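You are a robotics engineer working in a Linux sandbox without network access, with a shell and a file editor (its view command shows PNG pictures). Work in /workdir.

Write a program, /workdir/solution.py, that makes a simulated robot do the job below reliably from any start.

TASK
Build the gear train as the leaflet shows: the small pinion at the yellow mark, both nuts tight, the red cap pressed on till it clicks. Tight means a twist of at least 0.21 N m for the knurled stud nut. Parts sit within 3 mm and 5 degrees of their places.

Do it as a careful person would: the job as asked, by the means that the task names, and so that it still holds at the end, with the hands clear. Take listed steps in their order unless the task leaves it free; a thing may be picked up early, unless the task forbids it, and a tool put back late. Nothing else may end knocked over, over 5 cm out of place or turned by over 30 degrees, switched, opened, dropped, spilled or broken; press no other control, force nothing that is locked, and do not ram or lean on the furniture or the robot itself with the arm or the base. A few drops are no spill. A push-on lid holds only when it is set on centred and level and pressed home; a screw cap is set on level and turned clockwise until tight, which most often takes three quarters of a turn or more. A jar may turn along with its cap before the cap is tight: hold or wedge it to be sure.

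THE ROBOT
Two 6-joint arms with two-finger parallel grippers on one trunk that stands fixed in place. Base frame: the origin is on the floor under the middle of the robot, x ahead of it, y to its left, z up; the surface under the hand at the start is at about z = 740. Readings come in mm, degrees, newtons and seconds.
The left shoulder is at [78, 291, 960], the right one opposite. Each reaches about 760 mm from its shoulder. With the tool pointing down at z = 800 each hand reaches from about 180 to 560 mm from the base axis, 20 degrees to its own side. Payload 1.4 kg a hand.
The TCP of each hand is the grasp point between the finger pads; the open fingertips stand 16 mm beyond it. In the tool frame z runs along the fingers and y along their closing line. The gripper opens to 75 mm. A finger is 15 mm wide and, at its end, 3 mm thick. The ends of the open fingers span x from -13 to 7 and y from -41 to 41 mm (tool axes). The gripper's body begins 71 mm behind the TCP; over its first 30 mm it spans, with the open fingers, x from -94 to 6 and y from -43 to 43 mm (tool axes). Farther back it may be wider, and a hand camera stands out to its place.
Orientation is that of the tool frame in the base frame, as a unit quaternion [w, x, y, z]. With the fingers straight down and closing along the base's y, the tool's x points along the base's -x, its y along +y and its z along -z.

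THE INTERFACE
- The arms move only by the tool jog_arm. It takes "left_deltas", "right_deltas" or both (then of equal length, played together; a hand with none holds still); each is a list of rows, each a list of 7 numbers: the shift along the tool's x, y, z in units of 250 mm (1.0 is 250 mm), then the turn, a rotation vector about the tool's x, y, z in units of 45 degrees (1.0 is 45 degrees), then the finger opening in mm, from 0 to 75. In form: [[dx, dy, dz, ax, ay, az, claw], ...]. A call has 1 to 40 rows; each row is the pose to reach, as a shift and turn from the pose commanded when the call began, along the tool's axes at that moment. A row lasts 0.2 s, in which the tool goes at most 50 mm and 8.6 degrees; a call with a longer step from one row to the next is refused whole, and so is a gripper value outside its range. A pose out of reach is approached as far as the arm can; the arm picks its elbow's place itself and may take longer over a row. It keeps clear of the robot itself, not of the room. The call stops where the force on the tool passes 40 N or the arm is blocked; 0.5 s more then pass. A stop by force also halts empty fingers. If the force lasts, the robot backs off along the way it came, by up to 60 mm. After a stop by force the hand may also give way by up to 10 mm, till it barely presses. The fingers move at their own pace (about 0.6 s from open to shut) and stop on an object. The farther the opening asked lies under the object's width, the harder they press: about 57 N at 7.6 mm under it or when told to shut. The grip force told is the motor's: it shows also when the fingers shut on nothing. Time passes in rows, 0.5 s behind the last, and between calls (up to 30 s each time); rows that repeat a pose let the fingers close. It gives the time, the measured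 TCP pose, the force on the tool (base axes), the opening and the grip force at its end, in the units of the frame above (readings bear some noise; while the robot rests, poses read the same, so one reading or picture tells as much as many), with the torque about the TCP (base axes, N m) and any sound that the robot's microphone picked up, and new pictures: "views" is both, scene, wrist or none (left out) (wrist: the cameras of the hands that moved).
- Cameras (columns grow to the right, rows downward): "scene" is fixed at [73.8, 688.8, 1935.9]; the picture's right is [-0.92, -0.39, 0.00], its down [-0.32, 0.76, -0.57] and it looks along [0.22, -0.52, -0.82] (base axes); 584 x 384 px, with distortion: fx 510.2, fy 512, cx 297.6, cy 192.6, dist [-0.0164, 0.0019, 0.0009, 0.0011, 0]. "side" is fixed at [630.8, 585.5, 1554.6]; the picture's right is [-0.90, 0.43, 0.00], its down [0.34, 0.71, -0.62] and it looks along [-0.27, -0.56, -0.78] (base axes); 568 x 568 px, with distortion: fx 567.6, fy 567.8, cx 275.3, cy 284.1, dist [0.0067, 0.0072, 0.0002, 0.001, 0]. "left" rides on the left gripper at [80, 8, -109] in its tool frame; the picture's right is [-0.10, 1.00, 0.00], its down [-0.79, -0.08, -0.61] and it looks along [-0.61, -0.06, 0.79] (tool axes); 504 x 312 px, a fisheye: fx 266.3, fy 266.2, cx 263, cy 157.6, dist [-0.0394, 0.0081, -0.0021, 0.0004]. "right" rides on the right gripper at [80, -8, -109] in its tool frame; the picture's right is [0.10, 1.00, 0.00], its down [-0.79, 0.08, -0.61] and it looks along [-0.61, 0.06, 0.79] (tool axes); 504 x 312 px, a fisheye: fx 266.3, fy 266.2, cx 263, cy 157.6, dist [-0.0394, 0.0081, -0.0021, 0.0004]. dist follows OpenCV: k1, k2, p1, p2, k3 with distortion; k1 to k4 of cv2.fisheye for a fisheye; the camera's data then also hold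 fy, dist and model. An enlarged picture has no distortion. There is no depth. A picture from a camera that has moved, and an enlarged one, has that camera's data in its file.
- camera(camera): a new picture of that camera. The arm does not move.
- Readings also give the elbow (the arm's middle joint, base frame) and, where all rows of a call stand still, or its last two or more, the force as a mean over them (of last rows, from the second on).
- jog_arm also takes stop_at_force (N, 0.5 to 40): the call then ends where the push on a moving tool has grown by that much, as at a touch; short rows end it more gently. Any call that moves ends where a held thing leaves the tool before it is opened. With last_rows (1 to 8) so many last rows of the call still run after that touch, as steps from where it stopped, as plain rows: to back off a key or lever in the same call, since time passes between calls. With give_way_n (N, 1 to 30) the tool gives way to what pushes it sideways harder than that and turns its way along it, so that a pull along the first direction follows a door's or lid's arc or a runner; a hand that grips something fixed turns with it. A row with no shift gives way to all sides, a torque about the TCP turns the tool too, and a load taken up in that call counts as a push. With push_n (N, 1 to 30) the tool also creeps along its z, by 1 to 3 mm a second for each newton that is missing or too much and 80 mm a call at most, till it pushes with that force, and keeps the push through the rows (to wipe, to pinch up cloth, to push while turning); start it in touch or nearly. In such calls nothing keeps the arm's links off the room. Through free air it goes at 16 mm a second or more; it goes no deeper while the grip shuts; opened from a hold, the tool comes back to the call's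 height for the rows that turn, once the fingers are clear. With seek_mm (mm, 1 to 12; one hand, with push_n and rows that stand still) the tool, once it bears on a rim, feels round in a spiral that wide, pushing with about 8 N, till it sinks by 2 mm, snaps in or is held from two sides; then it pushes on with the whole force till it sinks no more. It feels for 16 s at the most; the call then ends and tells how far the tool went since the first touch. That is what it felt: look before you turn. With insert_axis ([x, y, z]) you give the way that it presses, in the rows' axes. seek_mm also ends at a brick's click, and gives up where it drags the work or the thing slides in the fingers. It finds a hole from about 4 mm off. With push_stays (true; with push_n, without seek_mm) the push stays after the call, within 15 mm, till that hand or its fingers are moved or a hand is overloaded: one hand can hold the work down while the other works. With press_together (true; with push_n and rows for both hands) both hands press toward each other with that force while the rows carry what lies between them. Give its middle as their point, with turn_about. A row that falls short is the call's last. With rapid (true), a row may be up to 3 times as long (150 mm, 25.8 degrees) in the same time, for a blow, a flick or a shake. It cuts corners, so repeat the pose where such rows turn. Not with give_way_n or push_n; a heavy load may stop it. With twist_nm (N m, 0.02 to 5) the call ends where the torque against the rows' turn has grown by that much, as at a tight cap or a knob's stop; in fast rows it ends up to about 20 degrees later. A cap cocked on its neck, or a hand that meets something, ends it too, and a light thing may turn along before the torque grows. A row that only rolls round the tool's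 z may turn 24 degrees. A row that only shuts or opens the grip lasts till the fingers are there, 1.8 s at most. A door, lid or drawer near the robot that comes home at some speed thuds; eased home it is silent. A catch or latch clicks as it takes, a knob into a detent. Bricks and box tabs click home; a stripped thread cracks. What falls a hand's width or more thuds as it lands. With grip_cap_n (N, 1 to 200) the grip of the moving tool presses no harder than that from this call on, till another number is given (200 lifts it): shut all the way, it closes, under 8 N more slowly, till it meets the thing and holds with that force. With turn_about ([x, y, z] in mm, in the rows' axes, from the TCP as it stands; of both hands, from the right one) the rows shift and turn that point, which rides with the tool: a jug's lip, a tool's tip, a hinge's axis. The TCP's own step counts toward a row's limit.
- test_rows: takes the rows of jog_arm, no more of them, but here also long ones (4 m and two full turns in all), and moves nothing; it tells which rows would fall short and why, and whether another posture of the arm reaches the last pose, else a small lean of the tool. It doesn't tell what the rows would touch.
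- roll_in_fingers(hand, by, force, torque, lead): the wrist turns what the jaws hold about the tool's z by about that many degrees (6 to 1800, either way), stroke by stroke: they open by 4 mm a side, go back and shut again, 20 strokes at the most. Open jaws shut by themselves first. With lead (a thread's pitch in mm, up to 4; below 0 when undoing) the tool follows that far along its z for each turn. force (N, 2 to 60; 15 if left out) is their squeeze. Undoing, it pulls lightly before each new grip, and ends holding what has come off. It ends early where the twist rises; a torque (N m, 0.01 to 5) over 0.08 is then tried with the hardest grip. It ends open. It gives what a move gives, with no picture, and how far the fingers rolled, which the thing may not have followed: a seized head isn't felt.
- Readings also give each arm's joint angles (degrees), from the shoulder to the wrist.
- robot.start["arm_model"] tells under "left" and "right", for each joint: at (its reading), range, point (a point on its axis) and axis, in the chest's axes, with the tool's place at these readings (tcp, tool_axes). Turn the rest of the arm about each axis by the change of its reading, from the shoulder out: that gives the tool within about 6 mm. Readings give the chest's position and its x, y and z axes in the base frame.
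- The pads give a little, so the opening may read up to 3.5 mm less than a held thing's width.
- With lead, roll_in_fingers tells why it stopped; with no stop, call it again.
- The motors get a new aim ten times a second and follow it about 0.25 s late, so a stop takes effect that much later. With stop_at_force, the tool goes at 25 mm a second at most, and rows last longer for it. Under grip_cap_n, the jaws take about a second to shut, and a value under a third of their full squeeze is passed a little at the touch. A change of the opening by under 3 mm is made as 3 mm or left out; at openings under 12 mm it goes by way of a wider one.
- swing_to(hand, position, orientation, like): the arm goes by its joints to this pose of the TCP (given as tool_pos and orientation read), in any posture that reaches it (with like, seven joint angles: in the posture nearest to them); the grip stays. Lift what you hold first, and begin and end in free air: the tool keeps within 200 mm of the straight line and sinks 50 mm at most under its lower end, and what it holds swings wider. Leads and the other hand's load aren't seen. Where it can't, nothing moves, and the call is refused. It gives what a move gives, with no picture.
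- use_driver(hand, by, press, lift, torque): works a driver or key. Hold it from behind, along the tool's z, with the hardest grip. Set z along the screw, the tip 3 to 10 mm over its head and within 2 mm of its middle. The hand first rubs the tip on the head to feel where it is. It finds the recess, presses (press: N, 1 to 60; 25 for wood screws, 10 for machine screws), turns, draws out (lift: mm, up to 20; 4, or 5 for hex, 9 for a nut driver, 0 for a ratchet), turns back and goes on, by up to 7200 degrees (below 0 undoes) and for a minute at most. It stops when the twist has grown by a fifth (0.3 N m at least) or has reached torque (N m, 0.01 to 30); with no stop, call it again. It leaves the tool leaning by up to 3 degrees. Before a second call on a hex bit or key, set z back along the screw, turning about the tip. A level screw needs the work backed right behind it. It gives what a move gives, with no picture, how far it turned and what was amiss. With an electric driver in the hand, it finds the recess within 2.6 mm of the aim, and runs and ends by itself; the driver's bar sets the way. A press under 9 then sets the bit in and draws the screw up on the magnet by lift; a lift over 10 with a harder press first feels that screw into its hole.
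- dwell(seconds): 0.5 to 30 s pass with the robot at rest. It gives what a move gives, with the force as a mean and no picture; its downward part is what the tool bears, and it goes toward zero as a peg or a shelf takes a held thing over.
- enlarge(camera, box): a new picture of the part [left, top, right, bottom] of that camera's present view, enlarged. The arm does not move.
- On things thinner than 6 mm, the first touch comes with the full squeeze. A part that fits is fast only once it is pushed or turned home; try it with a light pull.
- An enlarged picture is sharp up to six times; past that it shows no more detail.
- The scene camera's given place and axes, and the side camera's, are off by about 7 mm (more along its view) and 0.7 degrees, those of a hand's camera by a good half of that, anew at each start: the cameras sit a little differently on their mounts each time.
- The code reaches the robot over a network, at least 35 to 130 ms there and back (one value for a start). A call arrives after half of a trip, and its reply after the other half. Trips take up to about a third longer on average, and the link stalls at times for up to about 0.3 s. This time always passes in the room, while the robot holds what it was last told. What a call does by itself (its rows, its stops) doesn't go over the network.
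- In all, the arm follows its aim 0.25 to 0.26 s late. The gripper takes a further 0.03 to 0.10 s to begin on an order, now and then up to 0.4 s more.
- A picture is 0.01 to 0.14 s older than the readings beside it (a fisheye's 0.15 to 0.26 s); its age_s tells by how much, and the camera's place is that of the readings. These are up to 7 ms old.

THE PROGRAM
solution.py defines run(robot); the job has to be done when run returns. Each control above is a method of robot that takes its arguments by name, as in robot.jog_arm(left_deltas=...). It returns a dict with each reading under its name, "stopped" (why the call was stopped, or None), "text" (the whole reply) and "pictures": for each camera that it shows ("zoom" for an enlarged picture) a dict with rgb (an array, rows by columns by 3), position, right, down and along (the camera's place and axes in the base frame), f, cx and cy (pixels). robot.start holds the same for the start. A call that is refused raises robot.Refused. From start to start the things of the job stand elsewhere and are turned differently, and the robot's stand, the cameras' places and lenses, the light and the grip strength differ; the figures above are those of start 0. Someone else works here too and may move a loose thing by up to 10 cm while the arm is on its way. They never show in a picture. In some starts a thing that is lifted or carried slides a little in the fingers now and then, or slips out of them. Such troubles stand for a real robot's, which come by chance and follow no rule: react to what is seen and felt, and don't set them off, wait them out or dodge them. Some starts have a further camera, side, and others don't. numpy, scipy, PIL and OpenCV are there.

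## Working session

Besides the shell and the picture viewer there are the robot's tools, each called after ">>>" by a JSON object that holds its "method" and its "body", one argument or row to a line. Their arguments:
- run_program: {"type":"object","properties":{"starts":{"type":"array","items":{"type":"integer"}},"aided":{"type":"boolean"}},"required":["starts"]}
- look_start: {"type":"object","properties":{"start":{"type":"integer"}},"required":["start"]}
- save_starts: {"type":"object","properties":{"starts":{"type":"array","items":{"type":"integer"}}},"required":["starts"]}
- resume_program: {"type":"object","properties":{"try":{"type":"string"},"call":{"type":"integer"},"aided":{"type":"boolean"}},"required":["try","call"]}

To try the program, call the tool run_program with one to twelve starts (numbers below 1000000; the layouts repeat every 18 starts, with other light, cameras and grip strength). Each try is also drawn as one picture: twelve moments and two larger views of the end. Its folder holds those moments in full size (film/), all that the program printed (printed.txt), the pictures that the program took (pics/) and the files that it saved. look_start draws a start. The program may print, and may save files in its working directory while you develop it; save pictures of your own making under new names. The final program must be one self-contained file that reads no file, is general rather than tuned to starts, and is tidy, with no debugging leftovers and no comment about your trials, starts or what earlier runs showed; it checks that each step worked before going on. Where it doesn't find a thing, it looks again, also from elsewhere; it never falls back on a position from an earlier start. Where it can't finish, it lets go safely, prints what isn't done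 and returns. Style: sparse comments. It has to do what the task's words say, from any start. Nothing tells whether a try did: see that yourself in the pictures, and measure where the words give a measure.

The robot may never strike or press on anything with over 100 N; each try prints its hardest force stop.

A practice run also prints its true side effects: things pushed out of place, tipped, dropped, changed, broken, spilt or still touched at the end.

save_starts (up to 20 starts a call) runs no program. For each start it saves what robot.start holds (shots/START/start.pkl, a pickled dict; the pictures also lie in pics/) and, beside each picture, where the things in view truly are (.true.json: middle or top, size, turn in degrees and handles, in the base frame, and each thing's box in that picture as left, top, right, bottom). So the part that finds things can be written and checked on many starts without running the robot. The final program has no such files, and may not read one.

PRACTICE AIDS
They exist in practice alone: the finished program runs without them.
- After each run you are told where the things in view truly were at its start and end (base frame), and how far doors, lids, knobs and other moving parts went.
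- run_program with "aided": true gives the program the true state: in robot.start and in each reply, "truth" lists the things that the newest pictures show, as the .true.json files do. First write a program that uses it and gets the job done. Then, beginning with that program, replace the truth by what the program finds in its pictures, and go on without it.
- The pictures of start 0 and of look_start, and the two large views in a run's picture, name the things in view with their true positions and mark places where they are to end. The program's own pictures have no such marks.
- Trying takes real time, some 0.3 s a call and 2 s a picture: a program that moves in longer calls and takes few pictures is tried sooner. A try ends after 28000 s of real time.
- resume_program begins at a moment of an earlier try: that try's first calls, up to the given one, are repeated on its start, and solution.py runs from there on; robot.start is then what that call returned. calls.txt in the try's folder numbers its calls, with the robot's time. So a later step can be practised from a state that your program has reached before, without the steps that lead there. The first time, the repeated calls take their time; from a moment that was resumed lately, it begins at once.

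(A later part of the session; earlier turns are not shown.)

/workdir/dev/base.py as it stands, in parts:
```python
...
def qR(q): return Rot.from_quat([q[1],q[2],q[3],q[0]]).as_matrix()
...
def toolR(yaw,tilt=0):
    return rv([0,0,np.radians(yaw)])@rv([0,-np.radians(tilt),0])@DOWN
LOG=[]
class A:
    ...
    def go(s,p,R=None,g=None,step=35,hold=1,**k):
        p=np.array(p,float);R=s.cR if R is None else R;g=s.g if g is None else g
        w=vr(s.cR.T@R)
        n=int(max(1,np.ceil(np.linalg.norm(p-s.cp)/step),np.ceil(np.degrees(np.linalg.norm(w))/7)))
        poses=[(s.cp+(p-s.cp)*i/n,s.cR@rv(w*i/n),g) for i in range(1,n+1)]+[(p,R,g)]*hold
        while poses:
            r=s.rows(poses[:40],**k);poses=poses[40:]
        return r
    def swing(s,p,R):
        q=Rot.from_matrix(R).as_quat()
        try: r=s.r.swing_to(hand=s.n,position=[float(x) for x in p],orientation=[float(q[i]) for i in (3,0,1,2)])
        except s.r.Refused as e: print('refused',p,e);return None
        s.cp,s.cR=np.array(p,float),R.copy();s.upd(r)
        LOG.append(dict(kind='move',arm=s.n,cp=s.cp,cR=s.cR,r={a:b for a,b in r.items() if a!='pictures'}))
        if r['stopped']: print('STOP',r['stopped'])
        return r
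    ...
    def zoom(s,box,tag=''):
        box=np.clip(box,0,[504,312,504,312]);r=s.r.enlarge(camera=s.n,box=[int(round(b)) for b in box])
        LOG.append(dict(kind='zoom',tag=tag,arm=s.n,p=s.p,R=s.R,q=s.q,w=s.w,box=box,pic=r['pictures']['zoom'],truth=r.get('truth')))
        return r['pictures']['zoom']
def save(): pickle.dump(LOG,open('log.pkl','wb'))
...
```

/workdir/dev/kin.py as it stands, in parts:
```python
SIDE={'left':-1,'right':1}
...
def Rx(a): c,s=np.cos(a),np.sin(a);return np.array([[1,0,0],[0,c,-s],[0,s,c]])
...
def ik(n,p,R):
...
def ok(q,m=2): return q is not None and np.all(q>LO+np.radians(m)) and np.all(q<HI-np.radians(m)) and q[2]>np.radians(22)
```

View /workdir/pics/a.png

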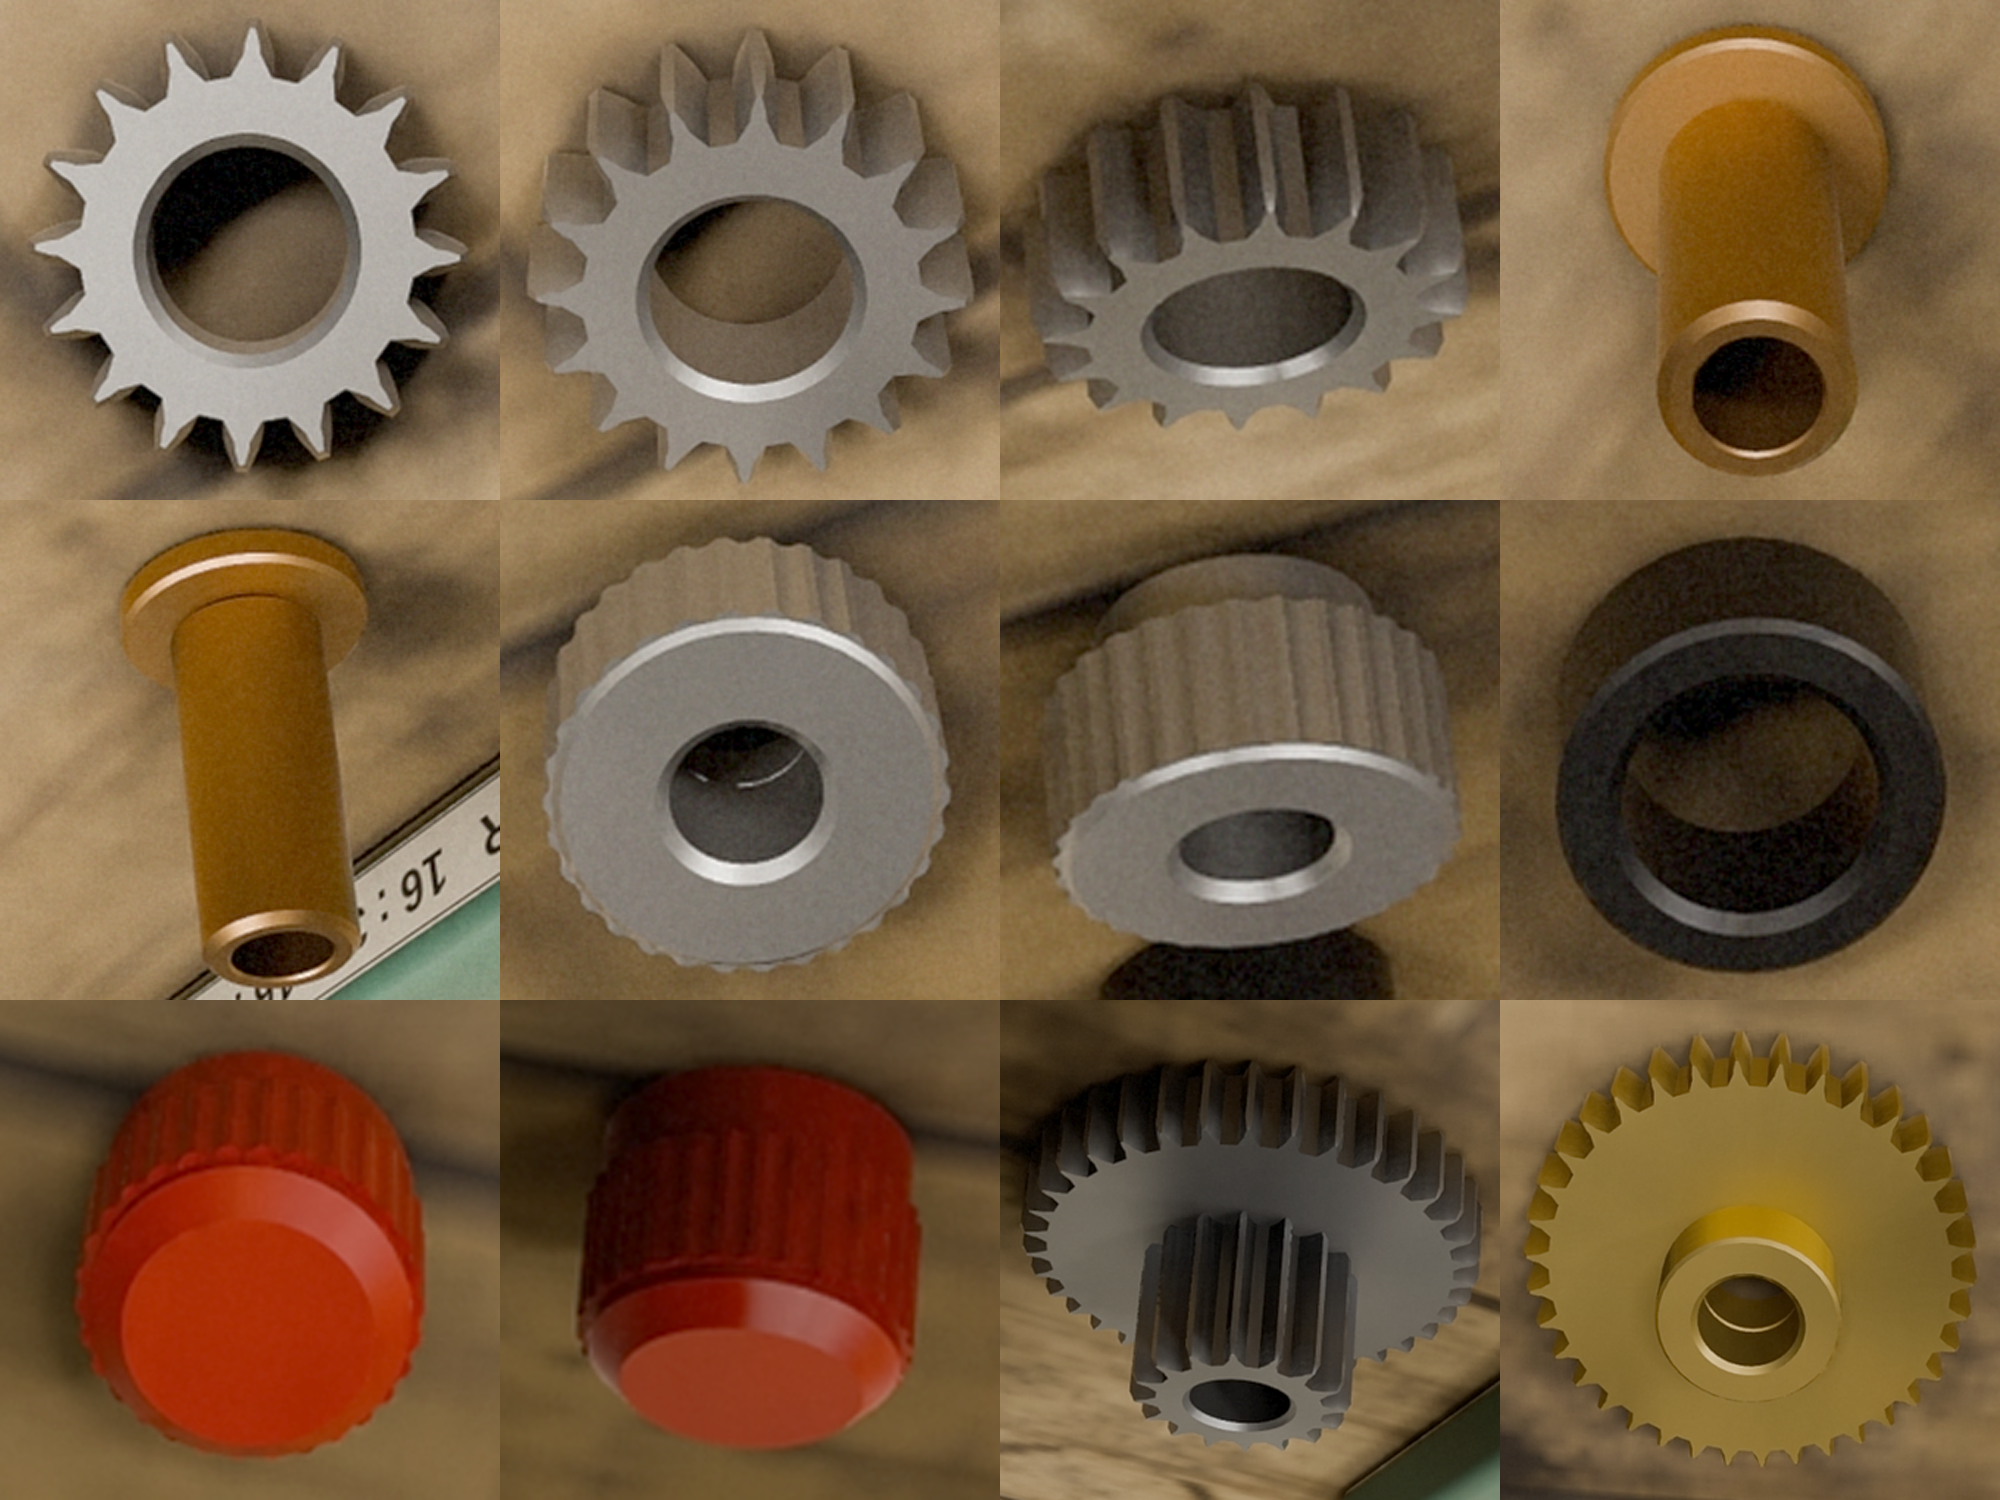

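```bash
cd /workdir; df -h . | tail -1; du -sh runs; cat > dev/ex6.py <<'E'
CAM={'left':np.array([80,8,-109.]),'right':np.array([80,-8,-109.])}
def fish(cam,a,b):
    r=np.hypot(a,b)+1e-9;t=np.arctan(r);k=cam['dist'];s=t*(1+k[0]*t**2+k[1]*t**4+k[2]*t**6+k[3]*t**8)/r
    return np.array([cam['f']*a*s+cam['cx'],cam['fy']*b*s+cam['cy']])
def shot(a,ca,cb,h,tag):
    cam=a.r.start['pictures'][a.n]
    u0,u1=fish(cam,ca-h,cb),fish(cam,ca+h,cb);v=np.clip((u0[1]+u1[1])/2,8,304)
    z=a.zoom([u0[0],v-8,u1[0],v+8],tag);LOG[-1]['want']=(ca,cb,h)
def aim(a,P,h,tag):
    cam=a.r.start['pictures'][a.n];R0=qR(a.r.start[a.n+'_orientation'])
    he=R0.T@np.c_[cam['right'],cam['down'],cam['along']]
    X=(np.array(P)-a.p-a.R@CAM[a.n])@(a.R@he)
    shot(a,X[0]/X[2],X[1]/X[2],max(h/X[2],.17),tag);LOG[-1]['P']=P
def run(robot):
    th=robot.start['truth'];C=[np.array(t['centre']) for t in th if 'quad' in t['name']][0]
    rng=np.random.default_rng(int(abs(robot.start['left_tool_pos'][0]*10)))
    LOG.append(dict(kind='start',C=C,truth=th))
    arms=[A(robot,'left'),A(robot,'right')]
    park=lambda a:a.swing([290,-400*SIDE[a.n],950],toolR(0))
    for a in arms: park(a)
    for a in arms:
        s=-SIDE[a.n];sh=np.array([60,300*s])
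        for p,tilt in (([330,340*s,950],0),([490,340*s,940],25),([490,110*s,940],25),([330,100*s,950],0)):
            if a.swing(p,toolR(0,tilt)) is None: continue
            shot(a,0,-.45,.62,'survey')
            if p[1]==340*s and tilt==0:
                shot(a,0,-.1,.4,'fingers');a.go(a.cp,g=20,hold=3);shot(a,0,-.05,.2,'fingers');a.go(a.cp,g=75,hold=3)
        k=0
        for it in range(300):
            if k>=6: break
            tilt=rng.uniform(0,35);side=rng.uniform(-10,10)
            yaw=np.degrees(np.arctan2(*(C[:2]-sh)[::-1]))+rng.uniform(-50,50)
            R=toolR(yaw,tilt)@Rx(np.radians(side))
            if k<3: p=np.array([C[0],C[1],770])-R@(CAM[a.n]+np.array([-.25,0,.97])*rng.uniform(250,320))
            else: p=np.array([C[0],C[1]+52*(k-4),rng.uniform(855,875)])
            q=ik(a.n,p,R)
            if not ok(q,5) or p[2]<855 or (p+R@CAM[a.n])[2]<880 or (p+R@CAM[a.n])[0]<200: continue
            if a.swing(p,R) is None: continue
            k+=1;aim(a,[C[0],C[1],775],140,'plate')
        a.go([*a.cp[:2],max(a.cp[2],880)])
        for t in th:
            P=np.array(t['centre'])
            if 'quad' in t['name'] or t['size'][0]>200 or t['name'] in('leaflet',) or 'tin' in t['name'] or 'box' in t['name'] or t['size'][2]>50: continue
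            if np.linalg.norm(P[:2]-sh)>np.linalg.norm(P[:2]+sh*[-1,1]): continue
            for it in range(200):
                tilt=rng.uniform(-5,25 if it<100 else 42);yaw=np.degrees(np.arctan2(*(P[:2]-sh)[::-1]))+rng.uniform(-30,30)
                R=toolR(yaw,tilt);p=np.array([*P[:2],rng.uniform(815,840)])-R[:,0]*-rng.uniform(5,45)*[1,1,0]
                c=p+R@CAM[a.n]
                near=lambda x:abs(x[0]-C[0])<70 and abs(x[1]-C[1])<125
                if near(p): p[2]=862;c=p+R@CAM[a.n]
                if ok(ik(a.n,p,R),4) and ok(ik(a.n,[*p[:2],885],R),4) and c[2]>865 and (c[0]>200 or it>150): break
            else: continue
            if a.swing([*p[:2],885],R) is None: continue
            if a.swing(p,R) is None: continue
            aim(a,P,t['size'][0]*.5+25,t['name'])
            a.swing([*p[:2],885],R)
        park(a)
    for e in LOG:
        if 'pic' in e: e['pic']['rgb']=cv2.imencode('.png',e['pic']['rgb'])[1]
    save()
E
cat dev/base.py dev/kin.py dev/ex6.py | sed "s/except s.r.Refused as e: print('refused',p,e);return None/except s.r.Refused as e: LOG.append(dict(kind='refused',arm=s.n,p=p,R=R,why=str(e)));return None/" > solution.py
```

```text
/dev/vda        252G  2.0G   80G   3% /
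473M	runs
```

>>> {"method": "run_program", "body": {
  "starts": [18,19,20,21,23,24,25,26,27,29,30,31],
  "aided": true
}}

```text
start 18: the program ran to its end; ended at 79 s after 102 calls; force stops 0; side effects: none; picture: runs/010_start18/film.png
truly, at the start (base frame, mm): bronze gear bush middle [651.0, 208.0, 761.0], turned -5.0 degrees; bronze gear bush middle [290.0, 99.0, 761.0], turned 170.0 degrees; bronze gear bush middle [586.0, -30.0, 761.0], turned -147.0 degrees; small pinion middle [442.0, 255.0, 746.0], turned 151.0 degrees; short spacer middle [475.0, 367.0, 746.0], turned 38.0 degrees; long spacer middle [269.0, 290.0, 752.0], turned -169.0 degrees; double gear middle [280.0, -184.0, 758.0], turned -4.0 degrees; brass gear middle [434.0, -398.0, 752.0], turned -122.0 degrees; orange tie bar middle [317.0, -391.0, 745.0], turned 94.0 degrees; knurled stud nut middle [444.0, 195.0, 749.0], turned -113.0 degrees; knurled stud nut middle [398.0, 139.0, 749.0], turned 160.0 degrees; red dust cap middle [503.0, -255.0, 748.0], turned -89.0 degrees; green gear quadrant middle [405.0, -50.0, 784.0], turned -90.0 degrees
truly, at the end (base frame, mm): bronze gear bush middle [651.0, 208.0, 761.0], turned -5.0 degrees; bronze gear bush middle [290.0, 99.0, 761.0], turned 170.0 degrees; bronze gear bush middle [586.0, -30.0, 761.0], turned -147.0 degrees; small pinion middle [442.0, 255.0, 746.0], turned 151.0 degrees; short spacer middle [475.0, 367.0, 746.0], turned 38.0 degrees; long spacer middle [269.0, 290.0, 752.0], turned -169.0 degrees; double gear middle [280.0, -184.0, 758.0], turned -4.0 degrees; brass gear middle [434.0, -398.0, 752.0], turned -122.0 degrees; orange tie bar middle [317.0, -391.0, 745.0], turned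 94.0 degrees; knurled stud nut middle [444.0, 195.0, 749.0], turned -113.0 degrees; knurled stud nut middle [398.0, 139.0, 749.0], turned 160.0 degrees; red dust cap middle [503.0, -255.0, 748.0], turned -89.0 degrees; green gear quadrant middle [405.0, -50.0, 784.0], turned -90.0 degrees

start 19: the program ran to its end; ended at 69 s after 99 calls; force stops 0; side effects: none; picture: runs/010_start19/film.png
truly, at the start (base frame, mm): bronze gear bush middle [243.0, 338.0, 761.0], turned -56.0 degrees; bronze gear bush middle [254.0, 77.0, 761.0], turned -40.0 degrees; bronze gear bush middle [253.0, 285.0, 761.0], turned 18.0 degrees; small pinion middle [338.0, 226.0, 746.0], turned 132.0 degrees; short spacer middle [450.0, 16.0, 746.0], turned -11.0 degrees; long spacer middle [461.0, 121.0, 752.0], turned 171.0 degrees; double gear middle [294.0, -203.0, 758.0], turned -141.0 degrees; brass gear middle [291.0, -344.0, 752.0], turned -7.0 degrees; orange tie bar middle [398.0, -276.0, 745.0], turned -87.0 degrees; knurled stud nut middle [507.0, 161.0, 749.0], turned -91.0 degrees; knurled stud nut middle [416.0, 237.0, 749.0], turned 2.0 degrees; red dust cap middle [471.0, -198.0, 748.0], turned -13.0 degrees; green gear quadrant middle [355.0, 0.0, 784.0], turned -90.0 degrees
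truly, at the end (base frame, mm): bronze gear bush middle [243.0, 338.0, 761.0], turned -56.0 degrees; bronze gear bush middle [254.0, 77.0, 761.0], turned -40.0 degrees; bronze gear bush middle [253.0, 285.0, 761.0], turned 18.0 degrees; small pinion middle [338.0, 226.0, 746.0], turned 132.0 degrees; short spacer middle [450.0, 16.0, 746.0], turned -11.0 degrees; long spacer middle [461.0, 121.0, 752.0], turned 171.0 degrees; double gear middle [294.0, -203.0, 758.0], turned -141.0 degrees; brass gear middle [291.0, -344.0, 752.0], turned -7.0 degrees; orange tie bar middle [398.0, -276.0, 745.0], turned -87.0 degrees; knurled stud nut middle [507.0, 161.0, 749.0], turned -91.0 degrees; knurled stud nut middle [416.0, 237.0, 749.0], turned 2.0 degrees; red dust cap middle [471.0, -198.0, 748.0], turned -13.0 degrees; leaflet middle [600.0, -97.0, 873.0], turned -90.0 degrees

start 20: the program ran to its end; ended at 71 s after 102 calls; force stops 0; side effects: none; picture: runs/010_start20/film.png
truly, at the start (base frame, mm): bronze gear bush middle [494.0, 247.0, 761.0], turned -113.0 degrees; bronze gear bush middle [343.0, -48.0, 761.0], turned -175.0 degrees; bronze gear bush middle [339.0, 235.0, 761.0], turned 116.0 degrees; small pinion middle [352.0, 126.0, 746.0], turned 57.0 degrees; short spacer middle [325.0, -1.0, 746.0], turned 36.0 degrees; long spacer middle [545.0, 40.0, 752.0], turned -24.0 degrees; double gear middle [418.0, -194.0, 758.0], turned -146.0 degrees; brass gear middle [453.0, -397.0, 752.0], turned 41.0 degrees; orange tie bar middle [550.0, -131.0, 745.0], turned -82.0 degrees; knurled stud nut middle [429.0, 162.0, 749.0], turned -55.0 degrees; knurled stud nut middle [711.0, 283.0, 749.0], turned -127.0 degrees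; red dust cap middle [562.0, -260.0, 748.0], turned -75.0 degrees; green gear quadrant middle [455.0, 0.0, 784.0], turned -90.0 degrees
truly, at the end (base frame, mm): bronze gear bush middle [494.0, 247.0, 761.0], turned -113.0 degrees; bronze gear bush middle [343.0, -48.0, 761.0], turned -175.0 degrees; bronze gear bush middle [339.0, 235.0, 761.0], turned 116.0 degrees; small pinion middle [352.0, 126.0, 746.0], turned 57.0 degrees; short spacer middle [325.0, -1.0, 746.0], turned 36.0 degrees; long spacer middle [545.0, 40.0, 752.0], turned -24.0 degrees; double gear middle [418.0, -194.0, 758.0], turned -146.0 degrees; brass gear middle [453.0, -397.0, 752.0], turned 41.0 degrees; orange tie bar middle [550.0, -131.0, 745.0], turned -82.0 degrees; knurled stud nut middle [429.0, 162.0, 749.0], turned -55.0 degrees; knurled stud nut middle [711.0, 283.0, 749.0], turned -127.0 degrees; red dust cap middle [562.0, -260.0, 748.0], turned -75.0 degrees

start 21: the program ran to its end; ended at 72 s after 100 calls; force stops 0; side effects: none; picture: runs/010_start21/film.png
truly, at the start (base frame, mm): bronze gear bush middle [461.0, -35.0, 761.0], turned -62.0 degrees; bronze gear bush middle [191.0, -104.0, 761.0], turned 16.0 degrees; bronze gear bush middle [287.0, 239.0, 761.0], turned 84.0 degrees; small pinion middle [329.0, 61.0, 746.0], turned 67.0 degrees; short spacer middle [388.0, -21.0, 746.0], turned -89.0 degrees; long spacer middle [430.0, 233.0, 752.0], turned 33.0 degrees; double gear middle [237.0, -287.0, 758.0], turned -177.0 degrees; brass gear middle [259.0, -453.0, 752.0], turned -117.0 degrees; orange tie bar middle [445.0, -422.0, 745.0], turned -139.0 degrees; knurled stud nut middle [388.0, 177.0, 749.0], turned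 -135.0 degrees; knurled stud nut middle [476.0, 20.0, 749.0], turned -107.0 degrees; red dust cap middle [409.0, -273.0, 748.0], turned 81.0 degrees; green gear quadrant middle [305.0, -100.0, 784.0], turned -90.0 degrees; leaflet middle [657.0, -73.0, 873.0], turned -95.0 degrees
truly, at the end (base frame, mm): bronze gear bush middle [461.0, -35.0, 761.0], turned -62.0 degrees; bronze gear bush middle [191.0, -104.0, 761.0], turned 16.0 degrees; bronze gear bush middle [287.0, 239.0, 761.0], turned 84.0 degrees; small pinion middle [329.0, 61.0, 746.0], turned 67.0 degrees; short spacer middle [388.0, -21.0, 746.0], turned -89.0 degrees; long spacer middle [430.0, 233.0, 752.0], turned 33.0 degrees; double gear middle [237.0, -287.0, 758.0], turned -177.0 degrees; brass gear middle [259.0, -453.0, 752.0], turned -117.0 degrees; orange tie bar middle [445.0, -422.0, 745.0], turned -139.0 degrees; knurled stud nut middle [388.0, 177.0, 749.0], turned -135.0 degrees; knurled stud nut middle [476.0, 20.0, 749.0], turned -107.0 degrees; red dust cap middle [409.0, -273.0, 748.0], turned 81.0 degrees; green gear quadrant middle [305.0, -100.0, 784.0], turned -90.0 degrees

start 23: the program ran to its end; ended at 67 s after 96 calls; force stops 0; side effects: none; picture: runs/010_start23/film.png
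truly, at the start (base frame, mm): bronze gear bush middle [256.0, 78.0, 761.0], turned -109.0 degrees; bronze gear bush middle [257.0, 370.0, 761.0], turned 12.0 degrees; bronze gear bush middle [416.0, 450.0, 761.0], turned 21.0 degrees; small pinion middle [257.0, 158.0, 746.0], turned -83.0 degrees; short spacer middle [343.0, 244.0, 746.0], turned 66.0 degrees; long spacer middle [449.0, 116.0, 752.0], turned 9.0 degrees; double gear middle [257.0, -238.0, 758.0], turned 8.0 degrees; brass gear middle [245.0, -384.0, 752.0], turned -88.0 degrees; orange tie bar middle [482.0, -88.0, 745.0], turned -126.0 degrees; knurled stud nut middle [448.0, 172.0, 749.0], turned 112.0 degrees; knurled stud nut middle [418.0, 245.0, 749.0], turned -113.0 degrees; red dust cap middle [436.0, -201.0, 748.0], turned 133.0 degrees; green gear quadrant middle [355.0, 0.0, 784.0], turned -90.0 degrees
truly, at the end (base frame, mm): bronze gear bush middle [256.0, 78.0, 761.0], turned -109.0 degrees; bronze gear bush middle [257.0, 370.0, 761.0], turned 12.0 degrees; bronze gear bush middle [416.0, 450.0, 761.0], turned 21.0 degrees; small pinion middle [257.0, 158.0, 746.0], turned -83.0 degrees; short spacer middle [343.0, 244.0, 746.0], turned 66.0 degrees; long spacer middle [450.0, 34.0, 752.0], turned 8.0 degrees; double gear middle [257.0, -238.0, 758.0], turned 8.0 degrees; brass gear middle [245.0, -384.0, 752.0], turned -88.0 degrees; orange tie bar middle [482.0, -88.0, 745.0], turned -126.0 degrees; knurled stud nut middle [448.0, 172.0, 749.0], turned 112.0 degrees; knurled stud nut middle [418.0, 245.0, 749.0], turned -113.0 degrees; red dust cap middle [436.0, -201.0, 748.0], turned 133.0 degrees; green gear quadrant middle [355.0, 0.0, 784.0], turned -90.0 degrees

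start 24: the program ran to its end; ended at 71 s after 102 calls; force stops 0; side effects: none; picture: runs/010_start24/film.png
truly, at the start (base frame, mm): bronze gear bush middle [303.0, 20.0, 761.0], turned -160.0 degrees; bronze gear bush middle [303.0, -63.0, 761.0], turned -40.0 degrees; bronze gear bush middle [470.0, 272.0, 761.0], turned -143.0 degrees; small pinion middle [471.0, 169.0, 746.0], turned -76.0 degrees; short spacer middle [382.0, 192.0, 746.0], turned -29.0 degrees; long spacer middle [514.0, -31.0, 752.0], turned -44.0 degrees; double gear middle [382.0, -297.0, 758.0], turned 83.0 degrees; brass gear middle [321.0, -409.0, 752.0], turned -77.0 degrees; orange tie bar middle [401.0, -198.0, 745.0], turned 9.0 degrees; knurled stud nut middle [317.0, 183.0, 749.0], turned -175.0 degrees; knurled stud nut middle [536.0, 313.0, 749.0], turned 130.0 degrees; red dust cap middle [520.0, -113.0, 748.0], turned 122.0 degrees; green gear quadrant middle [405.0, 0.0, 784.0], turned -90.0 degrees; leaflet middle [699.0, -73.0, 873.0], turned -98.0 degrees
truly, at the end (base frame, mm): bronze gear bush middle [303.0, 20.0, 761.0], turned -160.0 degrees; bronze gear bush middle [303.0, -63.0, 761.0], turned -40.0 degrees; bronze gear bush middle [470.0, 272.0, 761.0], turned -143.0 degrees; small pinion middle [471.0, 169.0, 746.0], turned -76.0 degrees; short spacer middle [382.0, 192.0, 746.0], turned -29.0 degrees; long spacer middle [514.0, -31.0, 752.0], turned -44.0 degrees; double gear middle [382.0, -297.0, 758.0], turned 83.0 degrees; brass gear middle [321.0, -409.0, 752.0], turned -77.0 degrees; orange tie bar middle [401.0, -198.0, 745.0], turned 9.0 degrees; knurled stud nut middle [317.0, 183.0, 749.0], turned -175.0 degrees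; knurled stud nut middle [536.0, 313.0, 749.0], turned 130.0 degrees; red dust cap middle [520.0, -113.0, 748.0], turned 122.0 degrees

start 25: the program ran to its end; ended at 78 s after 102 calls; force stops 0; side effects: none; picture: runs/010_start25/film.png
truly, at the start (base frame, mm): bronze gear bush middle [291.0, 208.0, 761.0], turned 48.0 degrees; bronze gear bush middle [499.0, -26.0, 761.0], turned 132.0 degrees; bronze gear bush middle [345.0, 110.0, 761.0], turned -41.0 degrees; small pinion middle [456.0, 137.0, 746.0], turned -122.0 degrees; short spacer middle [471.0, 331.0, 746.0], turned -138.0 degrees; long spacer middle [263.0, 102.0, 752.0], turned -54.0 degrees; double gear middle [358.0, -267.0, 758.0], turned 170.0 degrees; brass gear middle [315.0, -385.0, 752.0], turned -135.0 degrees; orange tie bar middle [472.0, -270.0, 745.0], turned 71.0 degrees; knurled stud nut middle [519.0, 208.0, 749.0], turned 149.0 degrees; knurled stud nut middle [547.0, 292.0, 749.0], turned -76.0 degrees; red dust cap middle [468.0, -400.0, 748.0], turned -1.0 degrees; green gear quadrant middle [405.0, -50.0, 784.0], turned -90.0 degrees; leaflet middle [685.0, -61.0, 873.0], turned -91.0 degrees
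truly, at the end (base frame, mm): bronze gear bush middle [291.0, 208.0, 761.0], turned 48.0 degrees; bronze gear bush middle [499.0, -26.0, 761.0], turned 132.0 degrees; bronze gear bush middle [345.0, 110.0, 761.0], turned -41.0 degrees; small pinion middle [456.0, 137.0, 746.0], turned -122.0 degrees; short spacer middle [471.0, 331.0, 746.0], turned -138.0 degrees; long spacer middle [263.0, 102.0, 752.0], turned -54.0 degrees; double gear middle [358.0, -267.0, 758.0], turned 170.0 degrees; brass gear middle [315.0, -385.0, 752.0], turned -135.0 degrees; orange tie bar middle [472.0, -270.0, 745.0], turned 71.0 degrees; knurled stud nut middle [519.0, 208.0, 749.0], turned 149.0 degrees; knurled stud nut middle [547.0, 292.0, 749.0], turned -76.0 degrees; red dust cap middle [468.0, -400.0, 748.0], turned -1.0 degrees; green gear quadrant middle [405.0, -50.0, 784.0], turned -90.0 degrees

start 26: the program ran to its end; ended at 76 s after 98 calls; force stops 0; side effects: none; picture: runs/010_start26/film.png
truly, at the start (base frame, mm): bronze gear bush middle [319.0, 402.0, 761.0], turned 88.0 degrees; bronze gear bush middle [214.0, 131.0, 761.0], turned 35.0 degrees; bronze gear bush middle [674.0, 126.0, 761.0], turned 169.0 degrees; small pinion middle [286.0, 147.0, 746.0], turned -53.0 degrees; short spacer middle [380.0, 125.0, 746.0], turned -87.0 degrees; long spacer middle [463.0, 32.0, 752.0], turned 82.0 degrees; double gear middle [338.0, -235.0, 758.0], turned 72.0 degrees; brass gear middle [395.0, -455.0, 752.0], turned 72.0 degrees; orange tie bar middle [217.0, -110.0, 745.0], turned -101.0 degrees; knurled stud nut middle [531.0, 137.0, 749.0], turned -11.0 degrees; knurled stud nut middle [397.0, 240.0, 749.0], turned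 49.0 degrees; red dust cap middle [530.0, -108.0, 748.0], turned -102.0 degrees; green gear quadrant middle [355.0, -50.0, 784.0], turned -90.0 degrees; leaflet middle [667.0, -134.0, 873.0], turned -92.0 degrees
truly, at the end (base frame, mm): bronze gear bush middle [319.0, 402.0, 761.0], turned 88.0 degrees; bronze gear bush middle [214.0, 131.0, 761.0], turned 35.0 degrees; bronze gear bush middle [674.0, 126.0, 761.0], turned 169.0 degrees; small pinion middle [286.0, 147.0, 746.0], turned -53.0 degrees; short spacer middle [380.0, 125.0, 746.0], turned -87.0 degrees; long spacer middle [463.0, 32.0, 752.0], turned 82.0 degrees; double gear middle [338.0, -235.0, 758.0], turned 72.0 degrees; brass gear middle [395.0, -455.0, 752.0], turned 72.0 degrees; orange tie bar middle [217.0, -110.0, 745.0], turned -101.0 degrees; knurled stud nut middle [531.0, 137.0, 749.0], turned -11.0 degrees; knurled stud nut middle [397.0, 240.0, 749.0], turned 49.0 degrees; red dust cap middle [530.0, -108.0, 748.0], turned -102.0 degrees; green gear quadrant middle [355.0, -50.0, 784.0], turned -90.0 degrees

start 27: the program ran to its end; ended at 76 s after 97 calls; force stops 0; side effects: none; picture: runs/010_start27/film.png
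truly, at the start (base frame, mm): bronze gear bush middle [474.0, 134.0, 761.0], turned -131.0 degrees; bronze gear bush middle [282.0, 176.0, 761.0], turned 96.0 degrees; bronze gear bush middle [213.0, -20.0, 761.0], turned -157.0 degrees; small pinion middle [307.0, 66.0, 746.0], turned 16.0 degrees; short spacer middle [307.0, 130.0, 746.0], turned -16.0 degrees; long spacer middle [440.0, -98.0, 752.0], turned 43.0 degrees; double gear middle [234.0, -193.0, 758.0], turned -96.0 degrees; brass gear middle [338.0, -401.0, 752.0], turned -162.0 degrees; orange tie bar middle [475.0, -392.0, 745.0], turned 152.0 degrees; knurled stud nut middle [470.0, 43.0, 749.0], turned -14.0 degrees; knurled stud nut middle [483.0, 308.0, 749.0], turned -171.0 degrees; red dust cap middle [452.0, -160.0, 748.0], turned 125.0 degrees; green gear quadrant middle [355.0, -100.0, 784.0], turned -90.0 degrees
truly, at the end (base frame, mm): bronze gear bush middle [474.0, 134.0, 761.0], turned -131.0 degrees; bronze gear bush middle [282.0, 176.0, 761.0], turned 96.0 degrees; bronze gear bush middle [213.0, -20.0, 761.0], turned -157.0 degrees; small pinion middle [307.0, 66.0, 746.0], turned 16.0 degrees; short spacer middle [307.0, 130.0, 746.0], turned -16.0 degrees; long spacer middle [440.0, -98.0, 752.0], turned 43.0 degrees; double gear middle [234.0, -193.0, 758.0], turned -96.0 degrees; brass gear middle [338.0, -401.0, 752.0], turned -162.0 degrees; orange tie bar middle [475.0, -392.0, 745.0], turned 152.0 degrees; knurled stud nut middle [470.0, 43.0, 749.0], turned -14.0 degrees; knurled stud nut middle [483.0, 308.0, 749.0], turned -171.0 degrees; red dust cap middle [452.0, -160.0, 748.0], turned 125.0 degrees; green gear quadrant middle [355.0, -100.0, 784.0], turned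 -90.0 degrees

start 29: the program ran to its end; ended at 75 s after 102 calls; force stops 0; side effects: none; picture: runs/010_start29/film.png
truly, at the start (base frame, mm): bronze gear bush middle [402.0, 371.0, 761.0], turned 69.0 degrees; bronze gear bush middle [365.0, 64.0, 761.0], turned 50.0 degrees; bronze gear bush middle [383.0, 297.0, 761.0], turned -13.0 degrees; small pinion middle [476.0, 156.0, 746.0], turned 83.0 degrees; short spacer middle [489.0, 331.0, 746.0], turned 17.0 degrees; long spacer middle [608.0, 244.0, 752.0], turned 102.0 degrees; double gear middle [391.0, -122.0, 758.0], turned 4.0 degrees; brass gear middle [459.0, -400.0, 752.0], turned -104.0 degrees; orange tie bar middle [624.0, -189.0, 745.0], turned -76.0 degrees; knurled stud nut middle [566.0, 107.0, 749.0], turned -32.0 degrees; knurled stud nut middle [627.0, 102.0, 749.0], turned -177.0 degrees; red dust cap middle [468.0, -319.0, 748.0], turned -174.0 degrees; green gear quadrant middle [505.0, -50.0, 784.0], turned -90.0 degrees
truly, at the end (base frame, mm): bronze gear bush middle [402.0, 371.0, 761.0], turned 69.0 degrees; bronze gear bush middle [365.0, 64.0, 761.0], turned 50.0 degrees; bronze gear bush middle [383.0, 297.0, 761.0], turned -13.0 degrees; small pinion middle [476.0, 156.0, 746.0], turned 83.0 degrees; short spacer middle [489.0, 331.0, 746.0], turned 17.0 degrees; long spacer middle [608.0, 244.0, 752.0], turned 102.0 degrees; double gear middle [391.0, -122.0, 758.0], turned 4.0 degrees; brass gear middle [459.0, -400.0, 752.0], turned -104.0 degrees; orange tie bar middle [624.0, -189.0, 745.0], turned -76.0 degrees; knurled stud nut middle [566.0, 107.0, 749.0], turned -32.0 degrees; knurled stud nut middle [627.0, 102.0, 749.0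], turned -177.0 degrees; red dust cap middle [468.0, -319.0, 748.0], turned -174.0 degrees

start 30: the program ran to its end; ended at 75 s after 102 calls; force stops 0; side effects: none; picture: runs/010_start30/film.png
truly, at the start (base frame, mm): bronze gear bush middle [564.0, 97.0, 761.0], turned 170.0 degrees; bronze gear bush middle [400.0, 381.0, 761.0], turned -96.0 degrees; bronze gear bush middle [352.0, 297.0, 761.0], turned -155.0 degrees; small pinion middle [351.0, 210.0, 746.0], turned -48.0 degrees; short spacer middle [617.0, 328.0, 746.0], turned -137.0 degrees; long spacer middle [511.0, 200.0, 752.0], turned -46.0 degrees; double gear middle [373.0, -235.0, 758.0], turned 90.0 degrees; brass gear middle [430.0, -368.0, 752.0], turned 159.0 degrees; orange tie bar middle [527.0, -202.0, 745.0], turned 90.0 degrees; knurled stud nut middle [599.0, 191.0, 749.0], turned 132.0 degrees; knurled stud nut middle [505.0, 352.0, 749.0], turned -17.0 degrees; red dust cap middle [596.0, -167.0, 748.0], turned -116.0 degrees; green gear quadrant middle [455.0, 50.0, 784.0], turned -90.0 degrees
truly, at the end (base frame, mm): bronze gear bush middle [564.0, 97.0, 761.0], turned 170.0 degrees; bronze gear bush middle [400.0, 381.0, 761.0], turned -96.0 degrees; bronze gear bush middle [352.0, 297.0, 761.0], turned -155.0 degrees; small pinion middle [351.0, 210.0, 746.0], turned -48.0 degrees; short spacer middle [617.0, 328.0, 746.0], turned -137.0 degrees; long spacer middle [511.0, 200.0, 752.0], turned -46.0 degrees; double gear middle [373.0, -235.0, 758.0], turned 90.0 degrees; brass gear middle [430.0, -368.0, 752.0], turned 159.0 degrees; orange tie bar middle [527.0, -202.0, 745.0], turned 90.0 degrees; knurled stud nut middle [599.0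, 191.0, 749.0], turned 132.0 degrees; knurled stud nut middle [505.0, 352.0, 749.0], turned -17.0 degrees; red dust cap middle [596.0, -167.0, 748.0], turned -116.0 degrees; green gear quadrant middle [455.0, 50.0, 784.0], turned -90.0 degrees

start 31: the program ran to its end; ended at 68 s after 99 calls; force stops 0; side effects: none; picture: runs/010_start31/film.png
truly, at the start (base frame, mm): bronze gear bush middle [460.0, 288.0, 761.0], turned 150.0 degrees; bronze gear bush middle [253.0, 132.0, 761.0], turned 161.0 degrees; bronze gear bush middle [224.0, 203.0, 761.0], turned 115.0 degrees; small pinion middle [343.0, 291.0, 746.0], turned 161.0 degrees; short spacer middle [450.0, 234.0, 746.0], turned 137.0 degrees; long spacer middle [435.0, 375.0, 752.0], turned -13.0 degrees; double gear middle [318.0, -107.0, 758.0], turned 176.0 degrees; brass gear middle [279.0, -222.0, 752.0], turned -58.0 degrees; orange tie bar middle [493.0, -36.0, 745.0], turned -79.0 degrees; knurled stud nut middle [532.0, 236.0, 749.0], turned 9.0 degrees; knurled stud nut middle [562.0, 358.0, 749.0], turned -108.0 degrees; red dust cap middle [407.0, -118.0, 748.0], turned -2.0 degrees; green gear quadrant middle [355.0, 100.0, 784.0], turned -90.0 degrees; leaflet middle [699.0, 80.0, 873.0], turned -98.0 degrees
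truly, at the end (base frame, mm): bronze gear bush middle [460.0, 288.0, 761.0], turned 150.0 degrees; bronze gear bush middle [253.0, 132.0, 761.0], turned 161.0 degrees; bronze gear bush middle [224.0, 203.0, 761.0], turned 115.0 degrees; small pinion middle [343.0, 291.0, 746.0], turned 161.0 degrees; short spacer middle [450.0, 234.0, 746.0], turned 137.0 degrees; long spacer middle [435.0, 375.0, 752.0], turned -13.0 degrees; double gear middle [318.0, -107.0, 758.0], turned 176.0 degrees; brass gear middle [279.0, -222.0, 752.0], turned -58.0 degrees; orange tie bar middle [493.0, -36.0, 745.0], turned -79.0 degrees; knurled stud nut middle [532.0, 236.0, 749.0], turned 9.0 degrees; knurled stud nut middle [562.0, 358.0, 749.0], turned -108.0 degrees; red dust cap middle [407.0, -118.0, 748.0], turned -2.0 degrees; green gear quadrant middle [355.0, 100.0, 784.0], turned -90.0 degrees
```

```bash
cd /workdir; ls runs; du -sh runs
```

```text
002_start17
003_start17
004_start17
005_start17
006_start17
007_start17
007_start4
008_start17
008_start4
008_start9
009_start4
010_start18
010_start19
010_start20
010_start21
010_start23
010_start24
010_start25
010_start26
010_start27
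010_start29
010_start30
010_start31
826M	runs
```

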